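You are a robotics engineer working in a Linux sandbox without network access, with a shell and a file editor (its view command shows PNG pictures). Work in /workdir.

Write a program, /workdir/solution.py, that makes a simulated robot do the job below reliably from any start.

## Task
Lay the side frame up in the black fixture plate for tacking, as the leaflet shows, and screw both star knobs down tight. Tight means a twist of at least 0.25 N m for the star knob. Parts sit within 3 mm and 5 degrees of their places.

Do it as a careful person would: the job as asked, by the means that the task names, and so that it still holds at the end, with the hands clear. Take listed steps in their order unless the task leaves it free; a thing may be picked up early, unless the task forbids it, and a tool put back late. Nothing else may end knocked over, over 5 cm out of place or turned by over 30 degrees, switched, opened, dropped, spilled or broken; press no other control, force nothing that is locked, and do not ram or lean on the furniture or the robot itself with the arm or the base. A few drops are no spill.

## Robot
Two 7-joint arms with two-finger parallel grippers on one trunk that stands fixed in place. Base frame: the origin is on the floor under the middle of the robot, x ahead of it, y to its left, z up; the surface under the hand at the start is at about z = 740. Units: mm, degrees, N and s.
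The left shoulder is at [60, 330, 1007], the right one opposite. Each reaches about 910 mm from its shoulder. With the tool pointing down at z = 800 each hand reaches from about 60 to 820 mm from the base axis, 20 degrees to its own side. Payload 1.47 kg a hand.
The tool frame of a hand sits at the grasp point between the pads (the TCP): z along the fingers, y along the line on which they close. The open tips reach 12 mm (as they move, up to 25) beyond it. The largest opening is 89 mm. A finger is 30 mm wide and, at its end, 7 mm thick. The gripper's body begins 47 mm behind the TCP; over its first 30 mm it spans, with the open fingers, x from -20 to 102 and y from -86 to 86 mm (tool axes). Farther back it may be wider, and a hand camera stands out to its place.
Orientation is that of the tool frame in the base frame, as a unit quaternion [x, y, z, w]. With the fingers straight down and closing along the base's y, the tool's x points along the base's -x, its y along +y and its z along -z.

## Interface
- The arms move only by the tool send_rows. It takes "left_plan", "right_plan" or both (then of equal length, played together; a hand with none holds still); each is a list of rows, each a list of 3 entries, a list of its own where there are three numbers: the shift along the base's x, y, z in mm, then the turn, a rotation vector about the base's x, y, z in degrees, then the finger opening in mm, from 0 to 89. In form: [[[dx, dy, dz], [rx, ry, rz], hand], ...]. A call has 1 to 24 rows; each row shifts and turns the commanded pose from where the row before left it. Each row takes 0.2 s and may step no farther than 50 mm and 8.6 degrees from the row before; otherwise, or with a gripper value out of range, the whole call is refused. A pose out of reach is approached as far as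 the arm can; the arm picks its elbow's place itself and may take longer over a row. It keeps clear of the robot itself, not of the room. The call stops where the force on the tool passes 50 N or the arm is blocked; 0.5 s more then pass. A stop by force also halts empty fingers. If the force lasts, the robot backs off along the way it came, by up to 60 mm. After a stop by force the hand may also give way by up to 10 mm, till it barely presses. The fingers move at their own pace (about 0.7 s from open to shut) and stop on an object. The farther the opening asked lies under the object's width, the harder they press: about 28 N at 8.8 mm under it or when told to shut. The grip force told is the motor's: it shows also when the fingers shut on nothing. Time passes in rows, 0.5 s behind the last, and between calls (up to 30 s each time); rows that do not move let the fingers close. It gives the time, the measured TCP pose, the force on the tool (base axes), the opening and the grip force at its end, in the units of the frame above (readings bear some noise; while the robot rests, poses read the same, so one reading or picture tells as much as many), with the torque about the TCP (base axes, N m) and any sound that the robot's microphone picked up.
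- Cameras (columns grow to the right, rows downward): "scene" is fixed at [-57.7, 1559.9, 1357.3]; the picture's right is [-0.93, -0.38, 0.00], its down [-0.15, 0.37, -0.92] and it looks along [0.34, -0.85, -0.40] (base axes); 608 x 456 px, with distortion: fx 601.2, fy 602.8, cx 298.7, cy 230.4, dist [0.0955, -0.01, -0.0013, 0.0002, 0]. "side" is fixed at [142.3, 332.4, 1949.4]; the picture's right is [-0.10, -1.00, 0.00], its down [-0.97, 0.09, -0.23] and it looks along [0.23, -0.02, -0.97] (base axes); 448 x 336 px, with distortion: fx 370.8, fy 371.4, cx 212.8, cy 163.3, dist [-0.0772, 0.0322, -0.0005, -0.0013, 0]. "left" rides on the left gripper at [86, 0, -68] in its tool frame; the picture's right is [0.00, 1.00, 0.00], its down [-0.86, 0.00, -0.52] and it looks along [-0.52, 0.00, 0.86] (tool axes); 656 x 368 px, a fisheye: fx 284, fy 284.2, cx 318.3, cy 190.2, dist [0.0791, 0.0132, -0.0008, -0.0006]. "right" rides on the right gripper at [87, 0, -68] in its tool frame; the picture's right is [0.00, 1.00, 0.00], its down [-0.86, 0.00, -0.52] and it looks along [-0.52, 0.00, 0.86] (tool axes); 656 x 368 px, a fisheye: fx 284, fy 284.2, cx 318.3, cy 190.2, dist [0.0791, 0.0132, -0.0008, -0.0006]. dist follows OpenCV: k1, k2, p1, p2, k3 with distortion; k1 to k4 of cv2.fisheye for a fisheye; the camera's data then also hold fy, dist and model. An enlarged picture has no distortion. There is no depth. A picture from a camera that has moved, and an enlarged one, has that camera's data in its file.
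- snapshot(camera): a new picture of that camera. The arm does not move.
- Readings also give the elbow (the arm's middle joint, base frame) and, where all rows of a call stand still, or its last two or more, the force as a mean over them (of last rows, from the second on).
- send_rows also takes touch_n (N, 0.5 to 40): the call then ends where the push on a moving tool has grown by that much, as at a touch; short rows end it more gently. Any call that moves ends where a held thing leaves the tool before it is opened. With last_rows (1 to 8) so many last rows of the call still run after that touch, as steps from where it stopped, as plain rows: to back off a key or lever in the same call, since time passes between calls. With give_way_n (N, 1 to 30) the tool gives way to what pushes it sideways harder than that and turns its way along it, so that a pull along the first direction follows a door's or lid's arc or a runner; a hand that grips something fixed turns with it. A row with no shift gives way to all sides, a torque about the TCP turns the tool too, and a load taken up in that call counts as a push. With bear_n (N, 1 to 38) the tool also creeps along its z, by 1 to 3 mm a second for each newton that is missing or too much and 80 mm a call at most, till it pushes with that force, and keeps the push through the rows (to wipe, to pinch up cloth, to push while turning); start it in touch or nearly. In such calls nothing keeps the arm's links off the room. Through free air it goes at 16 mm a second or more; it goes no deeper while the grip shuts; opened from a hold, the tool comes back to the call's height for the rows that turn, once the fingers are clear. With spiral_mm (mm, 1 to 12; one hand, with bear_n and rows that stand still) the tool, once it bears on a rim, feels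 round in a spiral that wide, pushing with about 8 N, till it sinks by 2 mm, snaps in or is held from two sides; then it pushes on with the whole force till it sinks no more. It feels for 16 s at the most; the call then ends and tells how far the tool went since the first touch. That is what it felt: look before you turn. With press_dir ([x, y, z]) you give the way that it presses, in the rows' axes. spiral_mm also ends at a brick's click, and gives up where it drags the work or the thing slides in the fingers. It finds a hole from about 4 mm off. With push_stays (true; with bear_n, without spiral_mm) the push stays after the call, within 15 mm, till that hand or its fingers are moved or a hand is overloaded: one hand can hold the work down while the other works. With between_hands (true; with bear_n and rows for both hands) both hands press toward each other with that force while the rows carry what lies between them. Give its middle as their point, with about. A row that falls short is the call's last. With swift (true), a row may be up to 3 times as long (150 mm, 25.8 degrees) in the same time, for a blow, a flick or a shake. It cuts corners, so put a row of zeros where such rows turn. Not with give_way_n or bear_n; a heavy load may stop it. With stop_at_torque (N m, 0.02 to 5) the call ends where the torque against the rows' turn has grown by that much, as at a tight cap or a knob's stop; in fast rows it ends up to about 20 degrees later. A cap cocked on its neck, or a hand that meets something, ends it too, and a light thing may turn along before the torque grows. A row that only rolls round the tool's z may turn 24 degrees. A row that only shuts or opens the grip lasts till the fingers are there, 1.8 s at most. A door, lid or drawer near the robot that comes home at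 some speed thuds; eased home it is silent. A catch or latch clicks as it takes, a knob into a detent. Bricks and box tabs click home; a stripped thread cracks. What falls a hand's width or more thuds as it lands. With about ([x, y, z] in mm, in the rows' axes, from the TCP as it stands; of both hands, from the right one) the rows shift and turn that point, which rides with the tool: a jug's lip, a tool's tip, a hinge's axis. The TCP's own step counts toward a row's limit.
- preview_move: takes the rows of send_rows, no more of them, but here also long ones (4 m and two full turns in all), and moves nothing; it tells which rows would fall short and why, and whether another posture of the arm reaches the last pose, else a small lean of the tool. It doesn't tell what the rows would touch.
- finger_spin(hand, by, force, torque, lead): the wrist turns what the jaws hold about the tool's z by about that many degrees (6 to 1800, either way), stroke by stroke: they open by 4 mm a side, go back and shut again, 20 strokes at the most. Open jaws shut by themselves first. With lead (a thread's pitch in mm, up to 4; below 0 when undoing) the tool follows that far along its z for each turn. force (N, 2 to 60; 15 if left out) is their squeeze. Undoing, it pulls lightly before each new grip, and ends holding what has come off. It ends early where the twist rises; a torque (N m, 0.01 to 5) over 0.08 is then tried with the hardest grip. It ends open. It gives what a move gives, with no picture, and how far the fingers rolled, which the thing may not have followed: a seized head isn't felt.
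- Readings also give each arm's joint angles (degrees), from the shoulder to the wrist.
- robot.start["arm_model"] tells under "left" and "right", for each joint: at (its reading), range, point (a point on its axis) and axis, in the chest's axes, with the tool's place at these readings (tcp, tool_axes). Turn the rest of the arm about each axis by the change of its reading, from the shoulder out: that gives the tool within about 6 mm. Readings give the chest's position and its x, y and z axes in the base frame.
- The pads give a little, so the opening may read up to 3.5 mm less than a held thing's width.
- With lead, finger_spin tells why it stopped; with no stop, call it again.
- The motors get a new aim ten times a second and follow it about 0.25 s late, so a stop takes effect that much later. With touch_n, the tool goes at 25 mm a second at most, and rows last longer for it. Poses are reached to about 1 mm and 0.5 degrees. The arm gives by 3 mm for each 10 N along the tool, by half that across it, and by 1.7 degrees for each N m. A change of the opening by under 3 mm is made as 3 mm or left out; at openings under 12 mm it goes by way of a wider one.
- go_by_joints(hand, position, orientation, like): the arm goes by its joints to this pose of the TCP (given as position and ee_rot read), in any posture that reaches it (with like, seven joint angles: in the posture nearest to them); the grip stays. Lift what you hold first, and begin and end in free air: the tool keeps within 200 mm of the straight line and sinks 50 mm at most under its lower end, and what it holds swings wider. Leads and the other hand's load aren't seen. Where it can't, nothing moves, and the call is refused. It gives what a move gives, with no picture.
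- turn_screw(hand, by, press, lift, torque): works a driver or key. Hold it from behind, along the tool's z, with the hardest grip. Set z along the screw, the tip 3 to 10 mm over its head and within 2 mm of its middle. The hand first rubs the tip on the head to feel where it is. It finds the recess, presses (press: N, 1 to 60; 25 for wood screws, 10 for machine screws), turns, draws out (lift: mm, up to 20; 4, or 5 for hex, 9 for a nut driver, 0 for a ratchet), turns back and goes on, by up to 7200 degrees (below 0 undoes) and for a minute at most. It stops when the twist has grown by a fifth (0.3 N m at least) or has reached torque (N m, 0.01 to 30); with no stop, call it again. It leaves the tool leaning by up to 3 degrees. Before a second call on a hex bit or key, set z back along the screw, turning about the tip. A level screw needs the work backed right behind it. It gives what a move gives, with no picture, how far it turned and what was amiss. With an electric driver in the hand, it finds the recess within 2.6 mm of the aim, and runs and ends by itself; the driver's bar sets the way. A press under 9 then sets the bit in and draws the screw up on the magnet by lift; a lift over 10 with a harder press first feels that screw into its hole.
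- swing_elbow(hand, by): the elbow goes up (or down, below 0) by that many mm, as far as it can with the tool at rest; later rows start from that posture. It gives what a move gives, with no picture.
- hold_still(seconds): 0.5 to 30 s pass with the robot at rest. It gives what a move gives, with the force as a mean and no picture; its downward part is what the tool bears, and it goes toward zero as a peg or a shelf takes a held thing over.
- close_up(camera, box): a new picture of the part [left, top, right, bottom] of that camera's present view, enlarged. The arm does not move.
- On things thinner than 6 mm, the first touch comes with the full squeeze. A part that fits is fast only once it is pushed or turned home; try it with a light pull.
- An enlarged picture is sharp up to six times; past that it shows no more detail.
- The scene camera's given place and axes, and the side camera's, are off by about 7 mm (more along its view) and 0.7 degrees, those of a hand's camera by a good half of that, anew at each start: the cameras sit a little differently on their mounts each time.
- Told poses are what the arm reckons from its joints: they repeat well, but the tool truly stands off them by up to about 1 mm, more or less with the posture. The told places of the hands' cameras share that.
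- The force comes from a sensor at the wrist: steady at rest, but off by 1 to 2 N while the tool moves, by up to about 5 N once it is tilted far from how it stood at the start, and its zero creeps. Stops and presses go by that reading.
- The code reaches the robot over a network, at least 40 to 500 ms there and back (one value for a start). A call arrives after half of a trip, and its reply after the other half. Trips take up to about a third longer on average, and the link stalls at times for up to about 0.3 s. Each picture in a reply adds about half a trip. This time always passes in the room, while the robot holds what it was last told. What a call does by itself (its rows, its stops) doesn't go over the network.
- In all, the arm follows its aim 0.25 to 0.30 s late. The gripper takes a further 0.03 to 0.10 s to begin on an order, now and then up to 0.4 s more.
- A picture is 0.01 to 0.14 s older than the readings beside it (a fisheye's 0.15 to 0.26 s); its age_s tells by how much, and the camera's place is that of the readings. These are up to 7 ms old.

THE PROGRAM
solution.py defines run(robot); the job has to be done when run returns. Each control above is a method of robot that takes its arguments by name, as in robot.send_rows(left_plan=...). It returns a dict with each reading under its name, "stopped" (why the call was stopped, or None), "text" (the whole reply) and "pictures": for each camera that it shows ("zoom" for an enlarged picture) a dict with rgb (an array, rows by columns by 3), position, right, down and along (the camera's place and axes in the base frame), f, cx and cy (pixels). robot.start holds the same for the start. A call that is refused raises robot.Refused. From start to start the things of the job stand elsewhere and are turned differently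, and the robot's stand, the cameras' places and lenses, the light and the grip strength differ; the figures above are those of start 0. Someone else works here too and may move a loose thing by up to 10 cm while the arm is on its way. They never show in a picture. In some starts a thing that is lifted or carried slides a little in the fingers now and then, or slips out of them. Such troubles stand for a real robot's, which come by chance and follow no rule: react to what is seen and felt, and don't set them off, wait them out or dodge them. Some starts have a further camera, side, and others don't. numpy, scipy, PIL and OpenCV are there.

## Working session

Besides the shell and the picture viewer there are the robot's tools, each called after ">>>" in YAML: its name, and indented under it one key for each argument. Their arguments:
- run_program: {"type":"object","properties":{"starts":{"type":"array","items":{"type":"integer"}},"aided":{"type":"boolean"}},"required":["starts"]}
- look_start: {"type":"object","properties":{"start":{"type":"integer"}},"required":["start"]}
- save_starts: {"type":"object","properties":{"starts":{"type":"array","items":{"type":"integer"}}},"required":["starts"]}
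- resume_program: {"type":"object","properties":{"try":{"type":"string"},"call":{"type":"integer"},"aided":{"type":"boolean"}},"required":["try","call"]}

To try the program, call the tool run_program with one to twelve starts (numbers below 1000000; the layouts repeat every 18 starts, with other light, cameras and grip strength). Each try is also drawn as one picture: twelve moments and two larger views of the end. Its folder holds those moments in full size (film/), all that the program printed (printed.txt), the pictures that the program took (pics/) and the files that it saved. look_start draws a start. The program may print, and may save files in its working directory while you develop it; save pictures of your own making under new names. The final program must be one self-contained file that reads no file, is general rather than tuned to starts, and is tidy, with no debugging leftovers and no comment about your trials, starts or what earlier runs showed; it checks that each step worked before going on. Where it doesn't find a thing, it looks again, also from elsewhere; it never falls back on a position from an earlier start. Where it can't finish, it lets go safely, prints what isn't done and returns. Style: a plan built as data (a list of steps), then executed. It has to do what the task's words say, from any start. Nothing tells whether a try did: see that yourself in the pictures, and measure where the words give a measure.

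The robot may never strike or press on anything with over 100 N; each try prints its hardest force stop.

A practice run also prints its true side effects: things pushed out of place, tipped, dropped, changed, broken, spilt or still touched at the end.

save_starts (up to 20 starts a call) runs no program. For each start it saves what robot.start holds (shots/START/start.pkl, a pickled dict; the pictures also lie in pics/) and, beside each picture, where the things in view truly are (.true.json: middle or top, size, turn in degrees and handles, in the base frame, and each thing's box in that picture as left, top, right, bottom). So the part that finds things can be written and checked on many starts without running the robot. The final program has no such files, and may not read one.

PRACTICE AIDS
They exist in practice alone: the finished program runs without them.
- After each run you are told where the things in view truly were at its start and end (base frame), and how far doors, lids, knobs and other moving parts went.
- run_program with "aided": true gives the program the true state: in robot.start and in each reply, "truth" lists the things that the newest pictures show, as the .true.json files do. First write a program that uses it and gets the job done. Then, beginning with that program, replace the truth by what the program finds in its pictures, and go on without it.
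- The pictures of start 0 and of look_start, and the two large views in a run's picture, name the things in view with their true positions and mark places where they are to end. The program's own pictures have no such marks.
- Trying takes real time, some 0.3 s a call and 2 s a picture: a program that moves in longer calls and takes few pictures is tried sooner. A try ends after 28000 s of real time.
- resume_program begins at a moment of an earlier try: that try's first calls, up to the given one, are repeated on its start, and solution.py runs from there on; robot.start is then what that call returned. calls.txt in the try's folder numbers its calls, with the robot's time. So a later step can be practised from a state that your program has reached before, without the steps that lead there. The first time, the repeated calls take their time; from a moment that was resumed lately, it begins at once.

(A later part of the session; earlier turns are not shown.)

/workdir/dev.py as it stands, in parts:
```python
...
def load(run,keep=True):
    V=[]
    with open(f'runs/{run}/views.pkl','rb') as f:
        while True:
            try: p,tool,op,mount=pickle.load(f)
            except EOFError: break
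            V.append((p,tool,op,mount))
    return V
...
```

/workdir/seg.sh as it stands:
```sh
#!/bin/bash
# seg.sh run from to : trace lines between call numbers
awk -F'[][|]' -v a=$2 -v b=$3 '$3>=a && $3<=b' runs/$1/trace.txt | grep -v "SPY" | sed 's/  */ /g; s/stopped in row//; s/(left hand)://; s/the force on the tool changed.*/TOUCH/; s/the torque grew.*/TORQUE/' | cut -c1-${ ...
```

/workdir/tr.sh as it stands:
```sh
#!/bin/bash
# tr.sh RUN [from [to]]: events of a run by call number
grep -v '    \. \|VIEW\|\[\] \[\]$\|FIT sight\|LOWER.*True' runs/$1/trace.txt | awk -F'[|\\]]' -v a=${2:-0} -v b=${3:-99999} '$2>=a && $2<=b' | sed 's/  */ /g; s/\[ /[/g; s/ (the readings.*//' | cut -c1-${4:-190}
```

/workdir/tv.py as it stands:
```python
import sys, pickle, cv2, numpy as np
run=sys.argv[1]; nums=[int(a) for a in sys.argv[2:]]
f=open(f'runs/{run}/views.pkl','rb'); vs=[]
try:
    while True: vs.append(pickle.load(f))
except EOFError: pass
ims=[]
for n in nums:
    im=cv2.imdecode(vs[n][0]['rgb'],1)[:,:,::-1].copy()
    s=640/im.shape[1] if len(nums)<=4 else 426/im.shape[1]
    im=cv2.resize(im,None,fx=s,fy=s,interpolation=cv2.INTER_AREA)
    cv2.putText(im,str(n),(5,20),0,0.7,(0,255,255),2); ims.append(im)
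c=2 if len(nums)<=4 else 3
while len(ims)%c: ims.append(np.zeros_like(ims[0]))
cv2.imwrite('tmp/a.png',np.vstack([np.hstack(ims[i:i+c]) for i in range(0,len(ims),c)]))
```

```bash
cd /workdir && ./tr.sh 025_start44 | grep -v "^\[[0-9|]*\] \(FIND\|FIT\|VIEW\)" | cut -c1-190 | awk 'NR<=150' | tail -120
```

```text
[558|225] LOWER rail False off [0.36 2.48 11.1 -0.32 0.32 -0.38]
[561|226] TROUBLE the rail did not go home
[595|241] TROUBLE the rail is not in its place
[602|243] TROUBLE the rail is no longer where it was
[635|255] MOVE rail left direct 0.6 pick [680.5 534.6 782. 164.8 0. ] 51 put [634.2 199.3 815. 89.9 0. ] 51
[678|274] STEP rail (-80, 0)
[687|276] MOVE rail left direct 1.0 pick [471.4 737.2 782. 136.4 0. ] 51 put [474.2 199.6 815. 89.9 0. ] 51
[719|292] INJECTED at seat rail [475.5 199. 892.2 90. 0.2]
[719|292] TROUBLE the rail was dropped over its seat for a test
[722|295] MOVE rail left ASIDE 0.7 pick [474.7 200. 815. 89.8 0. ] 51 put [-0. 0. 42. -0. 0.] 0.0
[749|311] STEP cross tube (0, 140)
[758|313] MOVE cross tube left direct 0.7 pick [396.6 -163.2 784. 165. 0. ] 51 put [554.5 339.4 817. 179.9 0. ] 51
[802|333] STEP cross tube (0, 0)
[811|335] MOVE cross tube left direct 7.3 pick [400.4 -262. 786.6 -161.5 12. ] 51 put [530.3 199.5 819.6 179.9 12. ] 51
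[843|347] SHORT [530.4 199.7 815.2 -179.8 12.3] 5 "elbow: [27.2, -313.9, 1302.0]\nleft joints allow a turn about the tool's z of: [240.0, -200.0]\nchest position: [-0.3, 0.0, 1007.0]\nchest 
[847|349] SHORT [531.1 199.6 874.8 -179.9 12.7] 5 "\nright_elbow: [27.2, -313.9, 1302.0]\nleft joints allow a turn about the tool's z of: [200.0, -150.0]\nchest position: [-0.1, 0.0, 1007.0]
[855|355] STEP cross tube (0, -140)
[865|359] MOVE cross tube left direct 1.1 pick [390.4 -47.7 784. -153.3 0. ] 51 put [553.9 59.4 817. 179.9 0. ] 51
[890|371] INJECTED at seat cross tube [553.8 58.8 875.4 179.8 0.1]
[890|371] TROUBLE the cross tube was dropped over its seat for a test
[894|374] MOVE cross tube left ASIDE 0.3 pick [554.1 59.5 817. -178.6 0. ] 51 put [-0. 0. 44. -0. 0.] 0.0
[919|388] STEP gusset (80, 140)
[927|390] MOVE gusset left direct 2.3 pick [354.4 193.4 770.1 86.9 0. ] 15 put [611.9 316.8 843.1 134.9 0. ] 15
[963|407] STEP gusset (80, -140)
[974|411] MOVE gusset left direct 5.5 pick [378.9 416.1 770.1 -155.9 0. ] 15 put [611.4 81.9 843.1 -135.1 0. ] 15
[1008|428] INJECTED at seat gusset [611.9 83.3 873. -135.3 0.1]
[1008|428] TROUBLE the gusset was dropped over its seat for a test
[1016|434] MOVE gusset left ASIDE 5.7 pick [613.1 81. 843.1 -136. 0. ] 15 put [31.9 -0. 30.1 90. 0. ] 0.0
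[1040|447] STEP gusset (-80, 140)
[1049|451] MOVE gusset left direct 6.3 pick [488.1 461.9 770.1 -138. 0. ] 15 put [497. 317. 843.1 44.9 0. ] 15
[1086|468] INJECTED at seat gusset [497.3 317. 875.9 44.9 0.1]
[1086|468] TROUBLE the gusset was dropped over its seat for a test
[1090|471] MOVE gusset left ASIDE 5.5 pick [496.4 317.9 843.1 -134.4 0. ] 15 put [31.9 0. 30.1 -90. 0. ] 0.0
[1121|488] STEP gusset (-80, -140)
[1126|490] MOVE gusset left direct 5.7 pick [598.5 454.6 770.1 -128.4 0. ] 15 put [496.5 82.1 843.1 134.9 0. ] 15
[1172|512] STEP clamp bar (0, 62)
[1177|514] MOVE clamp bar left direct 5.8 pick [520.7 -111.6 767.6 91. 0. ] 33 put [554.3 261.4 840.6 179.9 0. ] 33
[1204|526] INJECTED at seat clamp bar [554.1 261.8 891.6 -179.9 0.4]
[1204|526] TROUBLE the clamp bar was dropped over its seat for a test
[1220|535] TROUBLE the clamp bar is not in its place
[1238|543] SPOT clamp bar [89, 90, 91] [518.33 261.43 810. ]
[1259|553] ANY clamp bar [92, 93, 94, 95] spot [518.33 261.43 810. ] sure 0.41 mid [538.11 261.42 859.61] z [-0.19 0.86 0.48] truth clamp bar [551.0, 262.0, 853.0] 21
[1259|553] ANY clamp bar [92, 93, 94, 95] spot [518.33 261.43 810. ] sure 0.42 mid [547.9 260.56 858.8 ] z [-0.16 -0.88 0.44] truth clamp bar [551.0, 262.0, 853.0] 21
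[1259|553] MOVE clamp bar left ASIDE 63.5 pick [544.4 272. 880.7 169.7 28.7] 25 put [520. 513.8 779. -160. 50. ] 25
[1289|558] TROUBLE the fingers did not shut on the clamp bar
[1316|572] SPOT clamp bar [96, 97, 98] [488.9 252.1 828. ]
[1337|582] ANY clamp bar [99, 100, 101, 102] spot [488.9 252.1 828. ] sure 0.62 mid [554.42 245.8 823.72] z [-0.11 -0.99 0.03] truth clamp bar [554.0, 247.0, 824.0] 90
[1337|582] ANY clamp bar [99, 100, 101, 102] spot [488.9 252.1 828. ] sure 0.62 mid [553.65 245.75 823.4 ] z [-0.11 -0.99 0.03] truth clamp bar [554.0, 247.0, 824.0] 90
[1337|582] MOVE clamp bar left ASIDE 58.4 pick [597. 241.4 844.2 173.5 10. ] 25 put [556.2 529.4 780.9 -160. 50. ] 25
[1409|607] SPOT clamp bar [103, 104, 105] [533. 484. 755.]
[1430|617] ANY clamp bar [106, 107, 108, 109] spot [533. 484. 755.] sure 0.59 mid [532.33 484.65 752. ] z [0.45 -0.89 0.03] truth clamp bar [533.0, 486.0, 751.0] 90
[1430|617] ANY clamp bar [106, 107, 108, 109] spot [533. 484. 755.] sure 0.59 mid [531.42 484.49 750.71] z [0.45 -0.89 0.03] truth clamp bar [533.0, 486.0, 751.0] 90
[1430|617] MOVE clamp bar left ASIDE 44.5 pick [535.1 486.8 772.7 -153.3 9.5] 25 put [496. 535.9 776.4 -160. 50. ] 25
[1499|641] SPOT clamp bar [110, 111, 112] [508. 505. 755.]
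[1520|651] ANY clamp bar [113, 114, 115, 116] spot [508. 505. 755.] sure 0.61 mid [509.57 507.53 751.32] z [-0.42 0.91 0.08] truth clamp bar [510.0, 508.0, 751.0] 90
[1520|651] ANY clamp bar [113, 114, 115, 116] spot [508. 505. 755.] sure 0.61 mid [509.47 507.61 751.7 ] z [-0.42 0.91 0.07] truth clamp bar [510.0, 508.0, 751.0] 90
[1520|651] DRAG clamp bar left [512.5 501.2 750.8 -151.7 85.4] to [520.3 472.2 750.8 -151.7 85.4] tool [509.6 507.5 787.6 105. 0. ]
[1593|671] SPOT clamp bar [117, 118, 119] [521.57 487.53 765. ]
[1622|683] TROUBLE the clamp bar is no longer where it was
[1642|693] SPOT clamp bar [125, 126, 127] [519.54 483.23 755. ]
[1663|703] ANY clamp bar [128, 129, 130, 131] spot [519.54 483.23 755. ] sure 0.58 mid [518.76 483.69 751.35] z [0.59 -0.81 0.03] truth clamp bar [520.0, 485.0, 751.0] 90
[1663|703] ANY clamp bar [128, 129, 130, 131] spot [519.54 483.23 755. ] sure 0.59 mid [519.05 483.95 751.19] z [0.59 -0.81 0.03] truth clamp bar [520.0, 485.0, 751.0] 90
[1663|703] MOVE clamp bar left ASIDE 44.7 pick [515.8 482.2 771.9 -144. 10.2] 25 put [467.6 683.9 776.4 -140. 50. ] 25
[1728|725] SPOT clamp bar [132, 133, 134] [483. 663. 765.]
[1745|733] ANY clamp bar [135, 136, 137, 138] spot [483. 663. 765.] sure 0.6 mid [484.38 663.44 751.95] z [-0.52 0.85 0.03] truth clamp bar [485.0, 664.0, 751.0] 90
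[1745|733] ANY clamp bar [135, 136, 137, 138] spot [483. 663. 765.] sure 0.6 mid [484.33 663.2 751.79] z [-0.52 0.85 0.03] truth clamp bar [485.0, 664.0, 751.0] 90
[1787|737] MOVE clamp bar right ASIDE 24.3 pick [674.6 -264.2 767.6 -169. 0. ] 33 put [500. -125. 767.6 -150. 0. ] 33
[1849|755] MOVE clamp bar left direct 6.2 pick [499.6 -124.7 767.6 -150.2 0. ] 33 put [554.3 261.4 840.6 179.9 0. ] 33
[1889|774] STEP clamp bar (0, -62)
[1889|774] TROUBLE no clamp bar can be taken
[1942|784] SPOT clamp bar [144, 145, 146] [484.33 663.2 755. ]
[1961|792] ANY clamp bar [147, 148, 149, 150] spot [484.33 663.2 755. ] sure 0.61 mid [485.02 663.6 751.95] z [-0.52 0.85 0.04] truth clamp bar [485.0, 664.0, 751.0] 90
[1961|792] ANY clamp bar [147, 148, 149, 150] spot [484.33 663.2 755. ] sure 0.61 mid [484.11 663.06 751.22] z [-0.52 0.86 0.02] truth clamp bar [485.0, 664.0, 751.0] 90
[1961|792] TROUBLE no clamp bar can be taken
[2007|800] SPOT clamp bar [151, 152, 153] [484.11 663.06 755. ]
[2025|808] ANY clamp bar [154, 155, 156, 157] spot [484.11 663.06 755. ] sure 0.6 mid [484.6 663.38 751.62] z [-0.52 0.86 0.03] truth clamp bar [485.0, 664.0, 751.0] 90
[2025|808] ANY clamp bar [154, 155, 156, 157] spot [484.11 663.06 755. ] sure 0.6 mid [485.51 663.8 751.24] z [-0.52 0.85 0.03] truth clamp bar [485.0, 664.0, 751.0] 90
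[2025|808] TROUBLE no clamp bar can be taken
[2070|816] SPOT clamp bar [158, 159, 160] [485.51 663.8 755. ]
[2090|824] ANY clamp bar [161, 162, 163, 164] spot [485.51 663.8 755. ] sure 0.58 mid [484.52 662.68 751.24] z [0.52 -0.85 0.1 ] truth clamp bar [485.0, 664.0, 751.0] 90
[2090|824] ANY clamp bar [161, 162, 163, 164] spot [485.51 663.8 755. ] sure 0.58 mid [485.96 664.03 751.19] z [-0.52 0.85 0.02] truth clamp bar [485.0, 664.0, 751.0] 90
[2090|824] TROUBLE no clamp bar can be taken
[2136|832] SPOT clamp bar [165, 166, 167] [485.96 664.03 755. ]
[2153|840] ANY clamp bar [168, 169, 170, 171] spot [485.96 664.03 755. ] sure 0.6 mid [484.55 663.44 751.47] z [-0.52 0.86 0.02] truth clamp bar [485.0, 664.0, 751.0] 90
[2153|840] ANY clamp bar [168, 169, 170, 171] spot [485.96 664.03 755. ] sure 0.59 mid [483.93 663.16 751.67] z [-0.52 0.85 0.04] truth clamp bar [485.0, 664.0, 751.0] 90
[2153|840] TROUBLE no clamp bar can be taken
[2199|848] SPOT clamp bar [172, 173, 174] [484.55 663.44 755. ]
[2217|856] ANY clamp bar [175, 176, 177, 178] spot [484.55 663.44 755. ] sure 0.59 mid [484.71 663.89 752.21] z [-0.52 0.86 0.02] truth clamp bar [485.0, 664.0, 751.0] 90
[2217|856] ANY clamp bar [175, 176, 177, 178] spot [484.55 663.44 755. ] sure 0.59 mid [484.78 663.96 751.39] z [-0.52 0.85 0.02] truth clamp bar [485.0, 664.0, 751.0] 90
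[2217|856] DRAG clamp bar left [488.4 658. 751.3 -152.7 88.9] to [502.6 711.1 751.3 -152.7 88.9] tool [484.8 664. 787.3 75. 0. ]
[2298|876] TROUBLE the clamp bar is no longer where it was
[2318|884] SPOT clamp bar [183, 184, 185] [499.38 715.77 755. ]
[2340|894] ANY clamp bar [186, 187, 188, 189] spot [499.38 715.77 755. ] sure 0.59 mid [499.92 716.66 752.11] z [-0.52 0.85 0.02] truth clamp bar [500.0, 717.0, 751.0] 90
[2340|894] ANY clamp bar [186, 187, 188, 189] spot [499.38 715.77 755. ] sure 0.6 mid [499.4 715.56 751.03] z [0.53 -0.85 0.05] truth clamp bar [500.0, 717.0, 751.0] 90
[2340|894] MOVE clamp bar left ASIDE 45.4 pick [501.9 718.3 771.7 -148.3 10.1] 25 put [521. 510.9 776.4 -160. 50. ] 25
[2407|916] SPOT clamp bar [190, 191, 192] [529. 476. 765.]
[2428|926] ANY clamp bar [193, 194, 195, 196] spot [529. 476. 765.] sure 0.59 mid [536.01 479.53 751.53] z [-0.41 0.91 0.09] truth clamp bar [537.0, 480.0, 751.0] 90
[2428|926] ANY clamp bar [193, 194, 195, 196] spot [529. 476. 765.] sure 0.58 mid [535.6 478.61 750.65] z [0.42 -0.91 0.04] truth clamp bar [537.0, 480.0, 751.0] 90
[2428|926] MOVE clamp bar left ASIDE 48.2 pick [533.5 476.2 772.1 24.5 11.3] 25 put [504. 514.1 776.4 20. 50. ] 25
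[2509|953] SPOT clamp bar [197, 198, 199] [488. 545. 755.]
[2530|963] ANY clamp bar [200, 201, 202, 203] spot [488. 545. 755.] sure 0.61 mid [488.63 546.94 751.55] z [-0.44 0.89 0.04] truth clamp bar [490.0, 547.0, 751.0] 90
[2530|963] ANY clamp bar [200, 201, 202, 203] spot [488. 545. 755.] sure 0.61 mid [488.25 546.67 751.7 ] z [-0.44 0.89 0.05] truth clamp bar [490.0, 547.0, 751.0] 90
[2530|963] TROUBLE no clamp bar can be taken
[2578|973] SPOT clamp bar [204, 205, 206] [488.25 546.67 755. ]
[2599|983] ANY clamp bar [207, 208, 209, 210] spot [488.25 546.67 755. ] sure 0.6 mid [488.96 546.6 751.18] z [-0.45 0.89 0.04] truth clamp bar [490.0, 547.0, 751.0] 90
[2599|983] ANY clamp bar [207, 208, 209, 210] spot [488.25 546.67 755. ] sure 0.61 mid [488.52 546.45 751.31] z [-0.45 0.89 0.04] truth clamp bar [490.0, 547.0, 751.0] 90
[2599|983] TROUBLE no clamp bar can be taken
[2648|993] SPOT clamp bar [211, 212, 213] [488.52 546.45 755. ]
[2669|1003] ANY clamp bar [214, 215, 216, 217] spot [488.52 546.45 755. ] sure 0.61 mid [488.85 547.07 751.75] z [-0.44 0.9 0.05] truth clamp bar [490.0, 547.0, 751.0] 90
[2669|1003] ANY clamp bar [214, 215, 216, 217] spot [488.52 546.45 755. ] sure 0.61 mid [488.43 546.68 751.3 ] z [-0.45 0.89 0.04] truth clamp bar [490.0, 547.0, 751.0] 90
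[2669|1003] TROUBLE no clamp bar can be taken
[2718|1013] SPOT clamp bar [218, 219, 220] [488.43 546.68 755. ]
[2738|1023] ANY clamp bar [221, 222, 223, 224] spot [488.43 546.68 755. ] sure 0.59 mid [488.75 546.11 751.73] z [0.45 -0.89 0.05] truth clamp bar [490.0, 547.0, 751.0] 90
[2738|1023] ANY clamp bar [221, 222, 223, 224] spot [488.43 546.68 755. ] sure 0.61 mid [489.2 547.05 751.87] z [-0.45 0.89 0.04] truth clamp bar [490.0, 547.0, 751.0] 90
[2738|1023] TROUBLE no clamp bar can be taken
[2787|1033] SPOT clamp bar [225, 226, 227] [489.2 547.05 755. ]
[2807|1043] ANY clamp bar [228, 229, 230, 231] spot [489.2 547.05 755. ] sure 0.61 mid [489.48 547.12 751.13] z [-0.45 0.89 0.03] truth clamp bar [490.0, 547.0, 751.0] 90
[2807|1043] ANY clamp bar [228, 229, 230, 231] spot [489.2 547.05 755. ] sure 0.61 mid [489.48 547.23 752.19] z [-0.45 0.89 0.02] truth clamp bar [490.0, 547.0, 751.0] 90
[2807|1043] TROUBLE no clamp bar can be taken
[2807|1043] TROUBLE too many tries at the clamp bar (0, -62)
```

```bash
cd /workdir && ./seg.sh 025_start44 196 256 170 | grep -v "VIEW" | sed 's/J \[[^]]*\]//' | head -75; cat t22.py
```

```text
[454|196] . l [629.7 204. 886.7 89.4 0.2]  F [-0.3, -0.4, -3.7] M [0.26, -0.03, -0.01] gap 40.0 
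[456|197] . l [634.5 198.9 882.9 89.8 0.4]  F [-0.5, -0.6, -3.9] M [0.29, -0.06, -0.01] gap 40.0 
[457|198] . l [634.5 199. 882.8 89.8 0.1]  F [-0.5, -0.2, -3.8] M [0.23, -0.07, -0.01] gap 40.0 
[458|199] . l [634.5 199. 882.8 89.8 0.1]  F [-0.5, -0.3, -3.7] M [0.24, -0.07, -0.01] gap 40.0 
[459|200] . l [634.5 199. 882.8 89.8 0.1]  F [-0.5, -0.2, -3.8] M [0.22, -0.07, -0.01] gap 40.0 
[465|201] . l [634.8 200. 835.1 89.8 0. ]  F [-0.3, -0.8, -3.4] M [0.3, -0.06, 0.0] gap 40.0 
[467|202] . l [634.6 198.9 830.3 89.8 0.5]  F [-0.8, -0.6, -1.9] M [0.14, -0.09, -0.03] gap 40.0  6  TOUCH
[467|203] FIT measure_slide RAIL view 36 d [ 0. 0. 7.33 0. 0. -0. ] sup [0.08 0.2 ]
[467|203] LOWER rail False off [-0.95 -0.51 15.5 -0.16 0.49 -0.05]
[486|204] . l [631.6 200. 828.5 90.6 0.5]  F [-1.6, -0.8, 4.5] M [0.11, -0.05, 0.0] gap 40.0 
[488|205] . l [631.8 200.2 828.5 90.6 0.3]  F [-1.3, -0.1, -0.3] M [-0.09, -0.13, -0.06] gap 40.0  3  TOUCH
[488|206] FIT measure_slide RAIL view 37 d [ 0. 0. 0.8 -0. -0. 0. ] sup [0.11 0.23]
[488|206] LOWER rail False off [ 0.52 2.35 13.7 -0.08 0.24 0.76]
[491|207] . l [631.6 200.6 886.2 90.5 0.3]  F [-0.2, -0.8, -3.3] M [0.33, -0.03, -0.01] gap 40.0 
[492|208] . l [633.9 199.3 883.3 90.1 0.3]  F [0.2, -0.3, -3.2] M [0.26, 0.05, 0.0] gap 40.0 
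[498|209] . l [633.8 199.8 834.4 90. 0.3]  F [-0.3, -0.8, -3.4] M [0.31, -0.04, 0.0] gap 40.0 
[501|210] . l [634.8 198.4 828.6 90. 0.3]  F [-0.1, -0.5, -2.1] M [0.17, -0.02, -0.01] gap 40.0  7  TOUCH
[501|211] FIT measure_slide RAIL view 38 d [0. 0. 9.15 0. 0. 0. ] sup [0.24 0.17]
[501|211] LOWER rail False off [-1.33 -0.59 13.8 -0. 0.32 0.11]
[519|212] . l [632.4 199.2 827.1 91.8 0.1]  F [-0.3, -0.8, 4.2] M [0.2, -0.03, -0.15] gap 40.0 
[521|213] . l [631.5 199.7 827.1 91.9 0.1]  F [-0.7, -0.1, -1.1] M [0.07, -0.1, 0.02] gap 40.0  4  TOUCH
[521|214] FIT measure_slide RAIL view 39 d [ 0. -0. -0.84 -0. 0. 0. ] sup [0.04 0.23]
[521|214] LOWER rail False off [ 0.26 2.76 12.3 0.08 -0.08 2.05]
[524|215] . l [631.4 199.7 886.8 91.9 0.4]  F [-0.2, -0.7, -3.7] M [0.29, -0.02, -0.01] gap 40.0 
[525|216] . l [634.3 198.4 882.5 89.8 0.3]  F [-0.5, -0.7, -3.7] M [0.29, -0.09, -0.01] gap 40.0 
[527|217] . l [634.5 198.9 882.5 89.8 0.3]  F [-0.6, -0.8, -3.5] M [0.31, -0.08, -0.01] gap 40.0 
[528|218] . l [634. 200.4 883.3 89.8 0.3]  F [-0.4, -0.6, -3.4] M [0.28, -0.06, 0.0] gap 40.0 
[529|219] . l [634.1 199.2 882.7 89.8 0.4]  F [-0.4, -0.5, -3.6] M [0.27, -0.06, -0.01] gap 40.0 
[535|220] . l [634.1 200.1 834.7 89.8 0.4]  F [0.1, -0.9, -3.3] M [0.33, 0.02, 0.01] gap 40.0 
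[538|221] . l [634.3 198.7 827. 89.8 0.5]  F [-0.5, -1.1, -2.2] M [0.41, 0.01, 0.04] gap 40.0  7  TOUCH
[538|222] FIT measure_slide RAIL view 40 d [ 0. 0. 9.79 -0. 0. -0. ] sup [0.19 0.17]
[538|222] LOWER rail False off [-0.97 -0.39 12.2 -0.41 0.24 -0.05]
[556|223] . l [631.3 199.6 826. 89.7 0.5]  F [-0.4, -0.8, 4.7] M [0.06, 0.0, 0.05] gap 40.0 
[558|224] . l [631.5 200.1 825.9 89.5 0.5]  F [-0.7, -0.3, -0.7] M [0.05, -0.06, 0.0] gap 40.0  3  TOUCH
[558|225] FIT measure_slide RAIL view 41 d [ 0. 0. -3.31 0. 0. -0. ] sup [0.1 0.24]
[558|225] LOWER rail False off [ 0.36 2.48 11.1 -0.32 0.32 -0.38]
[561|226] . l [630.9 200.9 886.9 89.5 0.4]  F [-0.3, -0.8, -3.5] M [0.33, -0.04, 0.0] gap 40.0 
[561|226] TROUBLE the rail did not go home
[563|227] . l [630.9 200.8 887.2 89.5 0.4]  F [-0.7, -0.7, -3.3] M [0.31, -0.09, 0.0] gap 40.0 
[569|228] . l [624.3 549.7 816.3 164.9 0.3]  F [-0.2, -0.7, -3.5] M [0.15, 0.18, 0.01] gap 40.0 
[573|229] . l [624.3 550.3 775.1 164.9 0.3]  F [-0.2, -0.7, -1.7] M [0.18, 0.17, 0.04] gap 40.0  15  TOUCH
[574|230] . l [624.4 550.3 775.2 164.9 0.3]  F [-0.3, -0.6, 0.4] M [0.09, -0.05, 0.01] gap 50.3 
[576|231] . l [625. 550.2 817.4 164.8 0.3]  F [-0.1, -0.8, 0.3] M [0.11, -0.01, -0.01] gap 50.3 
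[578|232] . l [625. 550.2 817.1 164.8 0.3]  F [-0.2, -0.7, 0.0] M [0.09, -0.02, -0.01] gap 50.3 
[581|233] . l [630.2 199.9 994. 164.5 20. ]  F [-0.7, -0.6, 0.6] M [0.11, -0.07, 0.05] gap 50.3 
[583|234] . l [630.1 200.1 993.8 164.5 20. ]  F [-0.4, -0.6, 0.3] M [0.12, -0.02, 0.05] gap 50.3 
[584|235] . l [630.2 200. 993.8 164.5 20. ]  F [-0.3, -0.7, 0.3] M [0.12, -0.01, 0.05] gap 50.3 
[586|236] . l [630.2 200. 993.9 164.5 20. ]  F [-0.3, -0.5, 0.2] M [0.09, -0.03, 0.05] gap 88.4 
[586|237] FIT sight RAIL view 42 d [0.55 0.76 0. 0. 0. 0.32] sup [0.24 1. ]
[590|238] . l [ 645.6 239.6 987.9 -105.5 5.2]  F [-0.1, -0.8, -0.1] M [0.1, 0.0, 0.0] gap 88.4 
[590|239] FIT sight RAIL view 43 d [-0.28 -0.31 0. 0. 0. 0.04] sup [0.21 1. ]
[595|240] . l [675.2 188.6 988.2 164.5 4.6]  F [-0.3, -0.8, 0.5] M [0.12, -0.03, 0.02] gap 88.4 
[595|241] FIT sight RAIL view 44 d [ 8.73 -1.04 0. 0. 0. 3.77] sup [0.2 1. ]
[595|241] TROUBLE the rail is not in its place
[602|242] . l [587.4 560.2 966.7 165.2 31.2]  F [-0.6, 0.0, 1.0] M [0.05, 0.0, 0.05] gap 88.4 
[602|243] FIT refit RAIL view 45 d [ 0. 0.46 0. 0. 0. -0.15] sup [0.31 1. ]
[602|243] TROUBLE the rail is no longer where it was
[609|244] . l [ 616.1 559.1 1009.9 -49.2 20. ]  F [-0.1, -1.1, 0.6] M [0.12, -0.02, -0.06] gap 88.4 
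[610|245] . l [ 616.2 558.9 1010.3 -49.2 20.2]  F [-0.1, -1.1, 0.1] M [0.15, -0.01, -0.05] gap 88.4 
[612|246] . l [ 616.3 558.8 1010.1 -49.2 20.1]  F [-0.3, -1.4, 0.2] M [0.19, -0.04, -0.06] gap 88.4 
[617|248] . l [ 588.6 536.6 1007. -158.7 31.1]  F [-0.3, -0.7, 0.7] M [0.09, 0.05, 0.07] gap 88.4 
[624|250] . l [ 624.9 536.5 1009.9 91.2 19.8]  F [-0.5, -0.1, 0.6] M [0.03, -0.08, 0.03] gap 88.4 
[625|251] . l [ 624.6 536.3 1009.8 91.4 20. ]  F [-0.2, -0.7, 0.1] M [0.11, -0.03, 0.02] gap 88.4 
[626|252] . l [ 624.7 536.7 1009.7 91.4 20. ]  F [-0.2, -0.5, 0.1] M [0.07, -0.04, 0.02] gap 88.4 
[626|253] FIND rail [(680.0, 534.0, -15.0)] [0.95]
[635|254] . l [642.7 544.5 965.8 164.7 30.8]  F [-0.8, -0.7, 0.0] M [0.11, -0.11, 0.09] gap 88.4 
[635|255] FIT refit RAIL view 49 d [ 0.05 0.18 0. 0. 0. -0.02] sup [0.96 1. ]
[635|255] MOVE rail left direct 0.6 pick [680.5 534.6 782. 164.8 0. ] 51 put [634.2 199.3 815. 89.9 0. ] 51
[638|256] . l [681. 533.8 836.6 164.7 0.1]  F [-0.2, -1.0, 0.1] M [0.13, -0.03, 0.0] gap 88.4 
# offline: plan the recovery of a fallen thing recorded in fallen.pkl
__n=__name__; __name__='x'
exec(open('/workdir/t18.py').read())
__name__=__n
def fallen(run):
    out=[]
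    with open(f'runs/{run}/fallen.pkl','rb') as f:
        while True:
            try: out.append(pickle.load(f))
            except EOFError: return out
def state(run,k):
    name,nums,centre,things,outline,pose,s,tr=fallen(run)[k]
    j=job_from(f'runs/{run}/bench.pkl')
    th=[Thing(SH[n],p) for n,p in things]
    j.bench.loose=[t for t in th if t.shape in HANDLING and abs(t.pose[2,3]-740)<1]
    j.bench.fixed=[t for t in th if t not in j.bench.loose]
    return j,Thing(SH[name],pose,tipped=True)
if __name__=='__main__':
    j,t=state(sys.argv[1],int(sys.argv[2])); j.bench.loose.append(t)
    print(t.pose)
    for part in PINCHES: print(part.shape.name,len(part.grips))
    rel=j.bench.relief(without=[t])
    for h in j.hands:
        t0=time.time(); ms=list(islice(picks(h,t,rel),5)); print(h.side,len(ms),time.time()-t0)
        for m in ms: print(round(m.cost,1),P(t.pose@m.reach),m.opening,round(lean(m.seat)),P(m.seat@m.grip))
    print(len(j.free_seats(HANDLING[t.shape],t)))
    m=j.aside_move(t); print(m and (m.cost,P(t.pose@m.reach),P(m.seat@m.grip)))
```

```bash
cd /workdir && ./seg.sh 025_start44 180 196 190 | sed 's/J \[[^]]*\]//' | head -40; grep -n "FIND rail" runs/025_start44/trace.txt | head -2; grep -i "rail" runs/025_start44/printed.txt | head; python3 - <<'EOF'
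import json
for t in json.load(open('/workdir/shots/8/pics/000_scene.true.json')):
    if 'rail' in t['name']: print(t)
EOF
```

```text
[401|180] VIEW 33
[401|180] FIT refit RAIL view 33 d [ 0.11 -0.05 0. 0. 0. 0.01] sup [0.97 0.63]
[404|181] . l [504.6 558.5 837.3 180. 0.3]  F [0.0, -0.9, 0.2] M [0.13, 0.01, -0.01] gap 88.4 
[406|182] . l [504.6 558.5 837.2 180. 0.3]  F [0.1, -0.9, 0.1] M [0.14, 0.03, -0.01] gap 50.3 
[410|183] . l [504.1 559.1 781.5 180. 0.3]  F [0.0, -0.4, 0.3] M [0.05, 0.0, -0.01] gap 50.3 
[411|184] . l [504.1 559.2 781.8 180. 0.3]  F [-0.4, -0.4, 0.7] M [0.03, 0.02, 0.0] gap 40.0 
[413|185] . l [503.9 559.1 796.4 180. 0.5]  F [-0.1, -0.4, -3.6] M [0.07, 0.2, 0.0] gap 40.0 
[419|186] . l [635. 218.9 895.5 93.8 0.3]  F [-0.4, -0.2, -3.6] M [0.26, -0.05, 0.01] gap 40.0 
[420|187] . l [634.2 198.7 894.5 89.8 0.3]  F [-0.1, -0.8, -3.4] M [0.32, -0.03, -0.01] gap 40.0 
[422|188] . l [634.3 200. 882.8 89.9 0.3]  F [-0.5, -0.8, -3.2] M [0.32, -0.07, -0.01] gap 40.0 
[423|189] . l [634.3 199.8 882.7 89.9 0.3]  F [-0.2, -0.5, -3.3] M [0.28, -0.02, -0.01] gap 40.0 
[429|190] . l [634.7 199.3 834.6 89.8 0.2]  F [-0.5, 0.6, 0.0] M [-0.27, -0.03, -0.04] gap 40.0 
[431|191] . l [634.2 200. 833.8 89.8 0.2]  F [-0.2, -0.4, 0.8] M [0.04, 0.01, -0.01] gap 40.0  4  TOUCH
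[431|192] VIEW 34
[431|192] FIT measure_slide RAIL view 34 d [ 0. 0. 4.08 0. -0. -0. ] sup [0.16 0.21]
[431|192] LOWER rail False off [ 0.51 0.13 19. 0.16 0. -0.05]
[449|193] . l [631.6 202.3 829.8 89.1 0.5]  F [-2.9, -0.7, 8.5] M [0.11, -0.07, 0.02] gap 40.0 
[451|194] . l [630.5 203. 829.8 89.1 0.2]  F [-1.3, -0.6, 0.5] M [0.11, -0.11, -0.04] gap 40.0  3  TOUCH
[451|195] VIEW 35
[451|195] FIT measure_slide RAIL view 35 d [-0. 0. -0.32 0. -0. 0. ] sup [0.15 0.23]
[451|195] LOWER rail False off [ 3.38 3.72 15. -0. 0.16 -0.78]
[454|196] . l [629.7 204. 886.7 89.4 0.2]  F [-0.3, -0.4, -3.7] M [0.26, -0.03, -0.01] gap 40.0 
52:[96|50] FIND rail [(472.0, 737.0, -44.0), (504.0, 559.0, -0.0)] [0.97, 0.95, 0.31, 0.27, 0.17, 0.15]
324:[626|253] FIND rail [(680.0, 534.0, -15.0)] [0.95]
rail (80, 0): the rail did not go home
rail (80, 0): the rail is not in its place
rail (80, 0): the rail is no longer where it was
rail (-80, 0): the rail was dropped over its seat for a testTraceback (most recent call last):
  File "<stdin>", line 3, in <module>
TypeError: string indices must be integers, not 'str'
```

```bash
cd /workdir && ./seg.sh 025_start44 172 181 190 | sed 's/J \[[^]]*\]//' | head -40; python3 tv.py 025_start44 32 33 34; python3 - <<'EOF'
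import json
for t in json.load(open('/workdir/shots/8/pics/000_scene.true.json'))['things']:
    if 'rail' in t['name']: print(t)
EOF
```

```text
[382|172] . r [ 461.9 46.2 872.6 -135.1 19.8]  F [0.1, 0.4, -0.2] M [-0.05, 0.02, 0.0] gap 88.8 
[382|173] VIEW 31
[382|173] FIT sight PIN view 31 d [-0.66 0.53 0. 0. 0. 0. ] sup [0.67 1. ]
[382|173] STEP rail (80, 0)
[391|174] . r [ 299.7 -640.3 1070.2 -130.2 0.3]  F [0.9, 0.5, 0.1] M [-0.06, 0.13, 0.01] gap 88.8 
[394|175] . l [ 466. 558.5 965.5 -179.8 31. ]  F [-0.6, -0.3, 0.3] M [0.07, -0.05, 0.05] gap 88.4 
[396|176] . l [466. 558. 964.9 179.9 31.2]  F [-0.6, -0.3, -0.3] M [0.06, -0.08, 0.04] gap 88.4 
[397|177] . l [465.9 558.1 965.2 179.9 31.2]  F [-0.7, -0.3, 0.0] M [0.06, -0.07, 0.04] gap 88.4 
[397|178] VIEW 32
[397|178] FIT refit RAIL view 32 d [-0.13 -0.03 0. 0. 0. 0.05] sup [0.93 1. ]
[397|178] MOVE rail left direct 0.6 pick [504.2 559.4 782. 179.9 0. ] 51 put [634.2 199.3 815. 89.9 0. ] 51
[401|179] . l [504.1 560.3 837.2 180. 0.4]  F [0.0, -1.0, 0.1] M [0.16, 0.0, 0.0] gap 88.4 
[401|180] VIEW 33
[401|180] FIT refit RAIL view 33 d [ 0.11 -0.05 0. 0. 0. 0.01] sup [0.97 0.63]
[404|181] . l [504.6 558.5 837.3 180. 0.3]  F [0.0, -0.9, 0.2] M [0.13, 0.01, -0.01] gap 88.4 
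{'name': 'drilled rail', 'centre': [505.0, 560.0, 760.0], 'size': [320.0, 40.0, 40.0], 'yaw': 0.0, 'tilt': 0, 'foot_top_z': [740.0, 780.0], 'box': [130, 258, 297, 314]}
{'name': 'drilled rail', 'centre': [471.0, 738.0, 760.0], 'size': [320.0, 40.0, 40.0], 'yaw': -43.0, 'tilt': 0, 'foot_top_z': [740.0, 780.0], 'box': [138, 282, 225, 423]}
```

View /workdir/tmp/a.png

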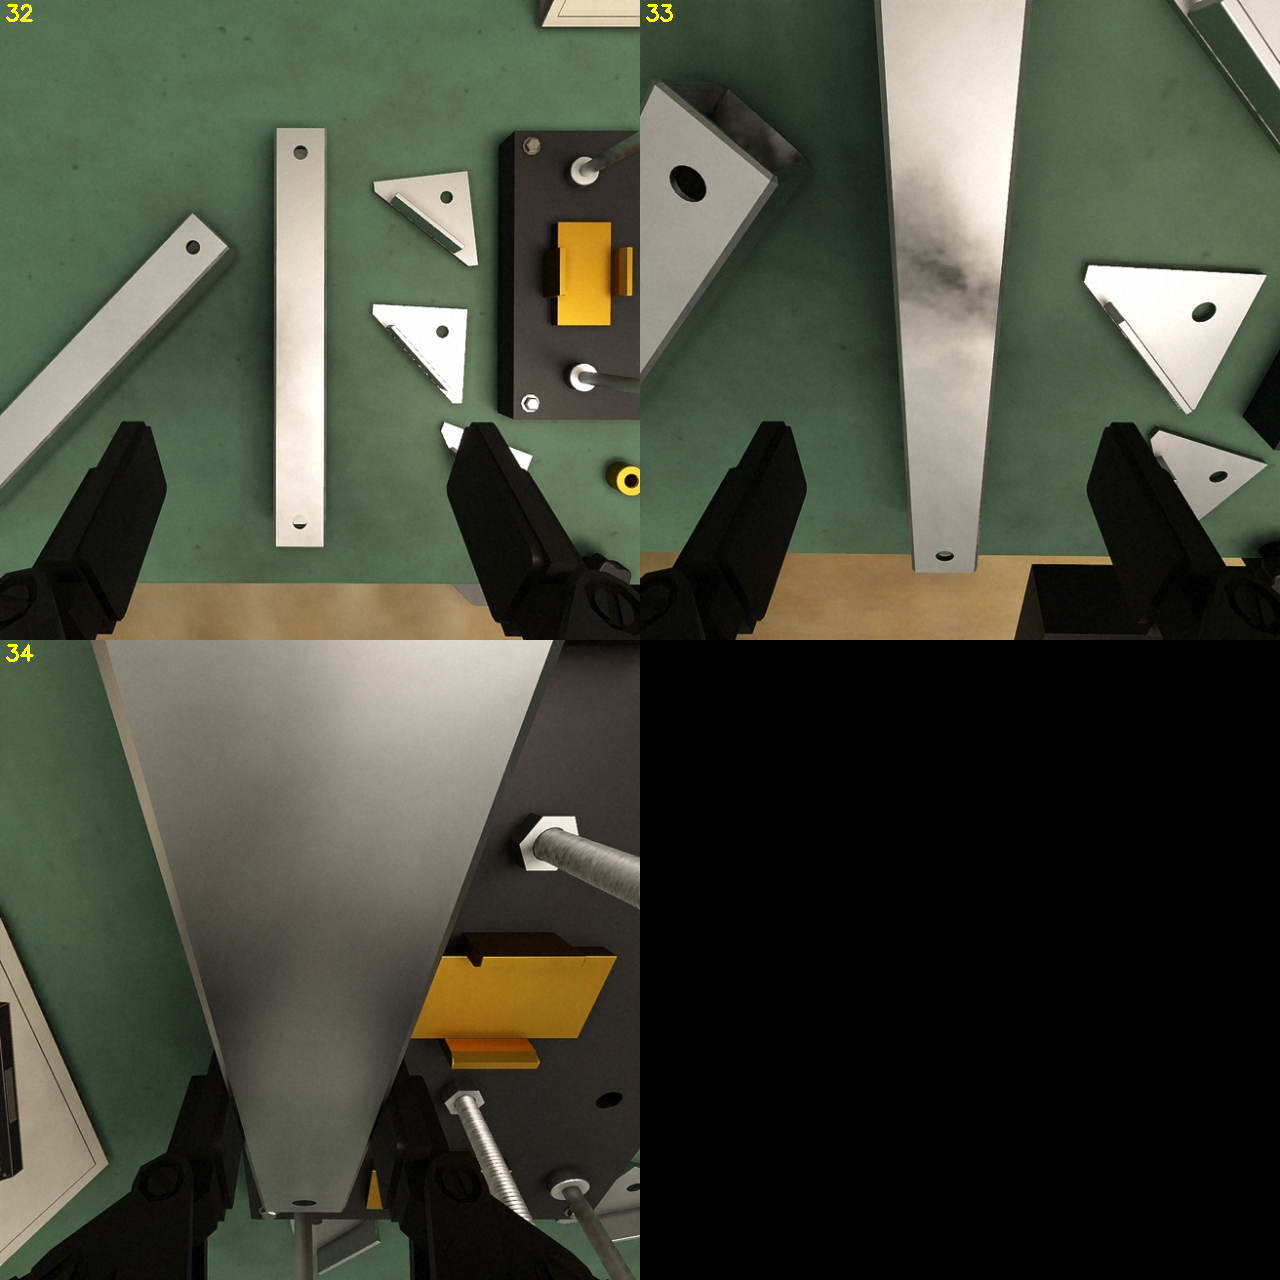

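```bash
cd /workdir && for r in runs/01[6-9]* runs/02*; do n=$(grep -c INJECTED $r/trace.txt); if [ $n = 0 ]; then echo "$(basename $r): $(grep -h 'TROUBLE\|STRUCK' $r/trace.txt | sed 's/TROUBLE //; s/the //g' | cut -c1-62 | head -4 | tr '\n' ';')"; fi; done | cut -c1-260
```

```text
016_start1: 
016_start2: 
016_start4: [538|310] STRUCK cross tube [489.8 -88.5 740.   -0.1   0. ];
016_start5: [724|464] STRUCK collar [542.6 -59.  740.   -0.    0. ];
016_start6: [408|207] STRUCK cross tube [ 320.8 -226.   740.   -38.8    0.;
016_start7: 
017_start1: [73|35] right hand does not reach;[76|38] right hand does not reach;
017_start2: [395|176] rail slipped out of fingers;[1035|471] star knob slipped out of fingers;[1240|573] star knob slipped out of fingers;[1512|722] no star knob can be taken;
017_start3: [754|381] no clamp bar can be taken;[754|381] no clamp bar can be taken;[754|381] no clamp bar can be taken;[754|381] no clamp bar can be taken;
017_start4: [331|164] rail is no longer where it was;
017_start5: [240|120] pin slipped out of fingers;[251|129] STRUCK gusset [349.6 120.5 740.   34.2   0. ];[276|135] STRUCK fallen pin [361.   83.5 740.  131.8   0. ];[276|135] something near fallen pin has been moved;
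017_start7: [75|37] right hand does not reach;[78|40] right hand does not reach;
018_start10: 
018_start11: [989|417] collar slipped out of fingers;
018_start2: [840|367] clamp bar is no longer where it was;[985|428] collar slipped out of fingers;[1111|488] no collar can be taken;[1111|488] no collar can be taken;
018_start3: [413|185] STRUCK star knob [512.  -17.5 740.  -19.1   0. ];[413|185] something near cross tube has been moved;[1055|476] fingers did not shut on collar;[1057|477] no collar can be taken;
018_start8: [211|101] pin slipped out of fingers;[285|138] no pin can be taken;[285|138] no pin can be taken;[285|138] no pin can be taken;
018_start9: [415|192] rail is no longer where it was;
019_start14: [70|41] right camera's pictures of plate do not agree;
020_start36: [908|448] fingers did not shut on collar;
020_start38: [517|254] cross tube did not go home;
020_start42: [620|318] gusset slipped out of fingers;[719|360] gusset slipped out of fingers;[789|393] no gusset can be taken;[789|393] no gusset can be taken;
020_start49: [347|169] rail is no longer where it was;
020_start50: 
020_start52: 
021_start49: 
021_start50: 
024_start41: 
024_start45: 
025_start40: 
025_start53: [222|86] fingers did not shut on cross tube;[1628|488] fingers did not shut on clamp bar;[2822|854] fingers did not shut on clamp bar;[3436|1068] STRUCK cross tube [854.6 397.4 740.   28.5   0. ];
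```

```bash
cd /workdir && ./tr.sh 020_start38 225 275 170 | head -24; echo; ./tr.sh 020_start36 438 470 170 | head -14; echo; ./tr.sh 018_start3 466 480 170 | head; echo; for r in 017_start4 018_start2 018_start9 020_start49; do grep -B3 -A8 -m1 "no longer where" runs/$r/trace.txt | grep -v "   \. " | grep -i "fit\|find\|trouble" | cut -c1-150; grep -m1 -A60 "no longer where" runs/$r/trace.txt | grep -m1 "FIND" | cut -c1-150; done
```

```text
[478|226] OFFSET 2.1999998975972432
[492|234] FIT measure_slide TUBE view 40 d [0. 0. 2.65 0. 0. 0. ] sup [0.46 0.79]
[492|234] LOWER cross tube False off [-0.72 0.01 37.45 -0.23 0.23 0.36]
[493|235] BEARS [0.01 -0.01 0. ]
[498|239] FIT measure_slide TUBE view 41 d [-0. 0. 5.13 0. -0. 0. ] sup [0.54 0.79]
[498|239] LOWER cross tube False off [0.57 0.37 33.88 0.46 -0.23 -0.21]
[500|240] BEARS [-0.01 0.02 0. ]
[506|245] FIT measure_slide TUBE view 42 d [0. 0. 4.94 -0. -0. 0. ] sup [0.61 0.79]
[506|245] LOWER cross tube False off [-0.33 0.14 35.53 -0.11 0.46 0.36]
[508|246] BEARS [0.09 0.05 -0. ]
[514|252] FIT measure_slide TUBE view 43 d [0. 0. 4.63 -0. -0. -0. ] sup [0.66 0.81]
[514|252] LOWER cross tube False off [0.04 -0.07 33.86 0.11 0.23 0.36]
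[516|253] BEARS [0.07 0.07 -0. ]
[517|254] TROUBLE the cross tube did not go home
[543|263] FIT refit TUBE view 44 d [-2.24 0.93 -0. 0. 0. 0.1 ] sup [0.94 1. ]
[543|263] MOVE cross tube left direct 7.1 pick [339.6 -292. 784. -172.8 0. ] 51 put [477.2 251.1 817. 180. 0. ] 51
[547|265] FIT refit TUBE view 45 d [0.54 -0.21 0. 0. 0. -0.05] sup [0.94 1. ]
[556|270] OFFSET 2.1999998975972432
[566|275] FIT measure_slide TUBE view 46 d [0. 0. 4.49 0. 0. -0. ] sup [0.61 0.79]
[566|275] LOWER cross tube False off [0.52 -0.14 35.44 0.34 0.11 0.02]

[894|440] FIT refit COLLAR view 67 d [1.93 -0.19 0. 0. 0. 0. ] sup [0.85 1. ]
[894|440] MOVE collar left direct 6.3 pick [287.6 373.8 769.6 -30. 10. ] 36 put [456.9 236.1 856.6 -45. 10. ] 36
[899|442] FIT refit COLLAR view 68 d [0.69 0.3 0. 0. 0. 0. ] sup [0.83 1. ]
[908|448] TROUBLE the fingers did not shut on the collar
[927|459] FIND collar [(253.0, 431.0, -0.0)] [0.9]
[942|464] FIT refit COLLAR view 72 d [0.23 0.22 0. 0. 0. 0. ] sup [0.73 1. ]
[942|464] MOVE collar left direct 8.0 pick [254.2 432.2 769.6 -135. 10. ] 36 put [457.4 237.3 856.6 180. 10. ] 36
[948|466] FIT refit COLLAR view 73 d [-0.63 0.2 0. 0. 0. 0. ] sup [0.77 1. ]

[1030|469] FIT refit COLLAR view 76 d [-0.59 0.5 0. 0. 0. 0. ] sup [1. 1.]
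[1030|469] MOVE collar left direct 22.8 pick [417.2 381.1 770.9 -0. 10. ] 36 put [549.9 192.1 854.4 -45.2 0. ] 36
[1047|472] FIT refit COLLAR view 77 d [0.31 -0.43 0. 0. 0. 0. ] sup [0.62 1. ]
[1055|476] TROUBLE the fingers did not shut on the collar
[1057|477] TROUBLE no collar can be taken
[1057|477] TROUBLE no collar can be taken
[1057|477] TROUBLE no collar can be taken
[1057|477] TROUBLE no collar can be taken
[1057|477] TROUBLE no collar can be taken
[1057|477] TROUBLE no collar can be taken

[331|164] FIT refit RAIL view 32 d [-4.06  2.16  0.    0.    0.   -1.51] sup [0.09 0.65]
[331|164] TROUBLE the rail is no longer where it was
[336|168] FIND rail 740.0 [(662.0, 714.0, 6.0)] [0.92, 0.09]
[342|170] FIT refit RAIL view 34 d [0.14 0.08 0.   0.   0.   0.05] sup [0.81 1.  ]
[336|168] FIND rail 740.0 [(662.0, 714.0, 6.0)] [0.92, 0.09]
[840|367] FIT refit BAR view 57 d [ 0.  0.  0.  0.  0. -0.] sup [0. 1.]
[840|367] TROUBLE the clamp bar is no longer where it was
[843|369] FIND clamp bar 740.0 [(349.0, -67.0, -81.0)] [0.97, 0.21, 0.19]
[856|373] FIT refit BAR view 59 d [ 0.21 -0.28  0.    0.    0.   -0.04] sup [0.95 1.  ]
[843|369] FIND clamp bar 740.0 [(349.0, -67.0, -81.0)] [0.97, 0.21, 0.19]
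[415|192] FIT refit RAIL view 34 d [ 0.    4.02  0.    0.    0.   -0.16] sup [0.38 0.63]
[415|192] TROUBLE the rail is no longer where it was
[421|196] FIND rail 740.0 [(494.0, 532.0, -5.0)] [0.88, 0.24, 0.21]
[421|196] FIND rail 740.0 [(494.0, 532.0, -5.0)] [0.88, 0.24, 0.21]
[347|169] FIT refit RAIL view 32 d [-0.    0.15  0.    0.    0.    0.12] sup [0.22 0.63]
[347|169] TROUBLE the rail is no longer where it was
[363|177] FIND rail [(428.0, 691.0, -5.0)] [0.9, 0.44, 0.42, 0.38, 0.2]
```

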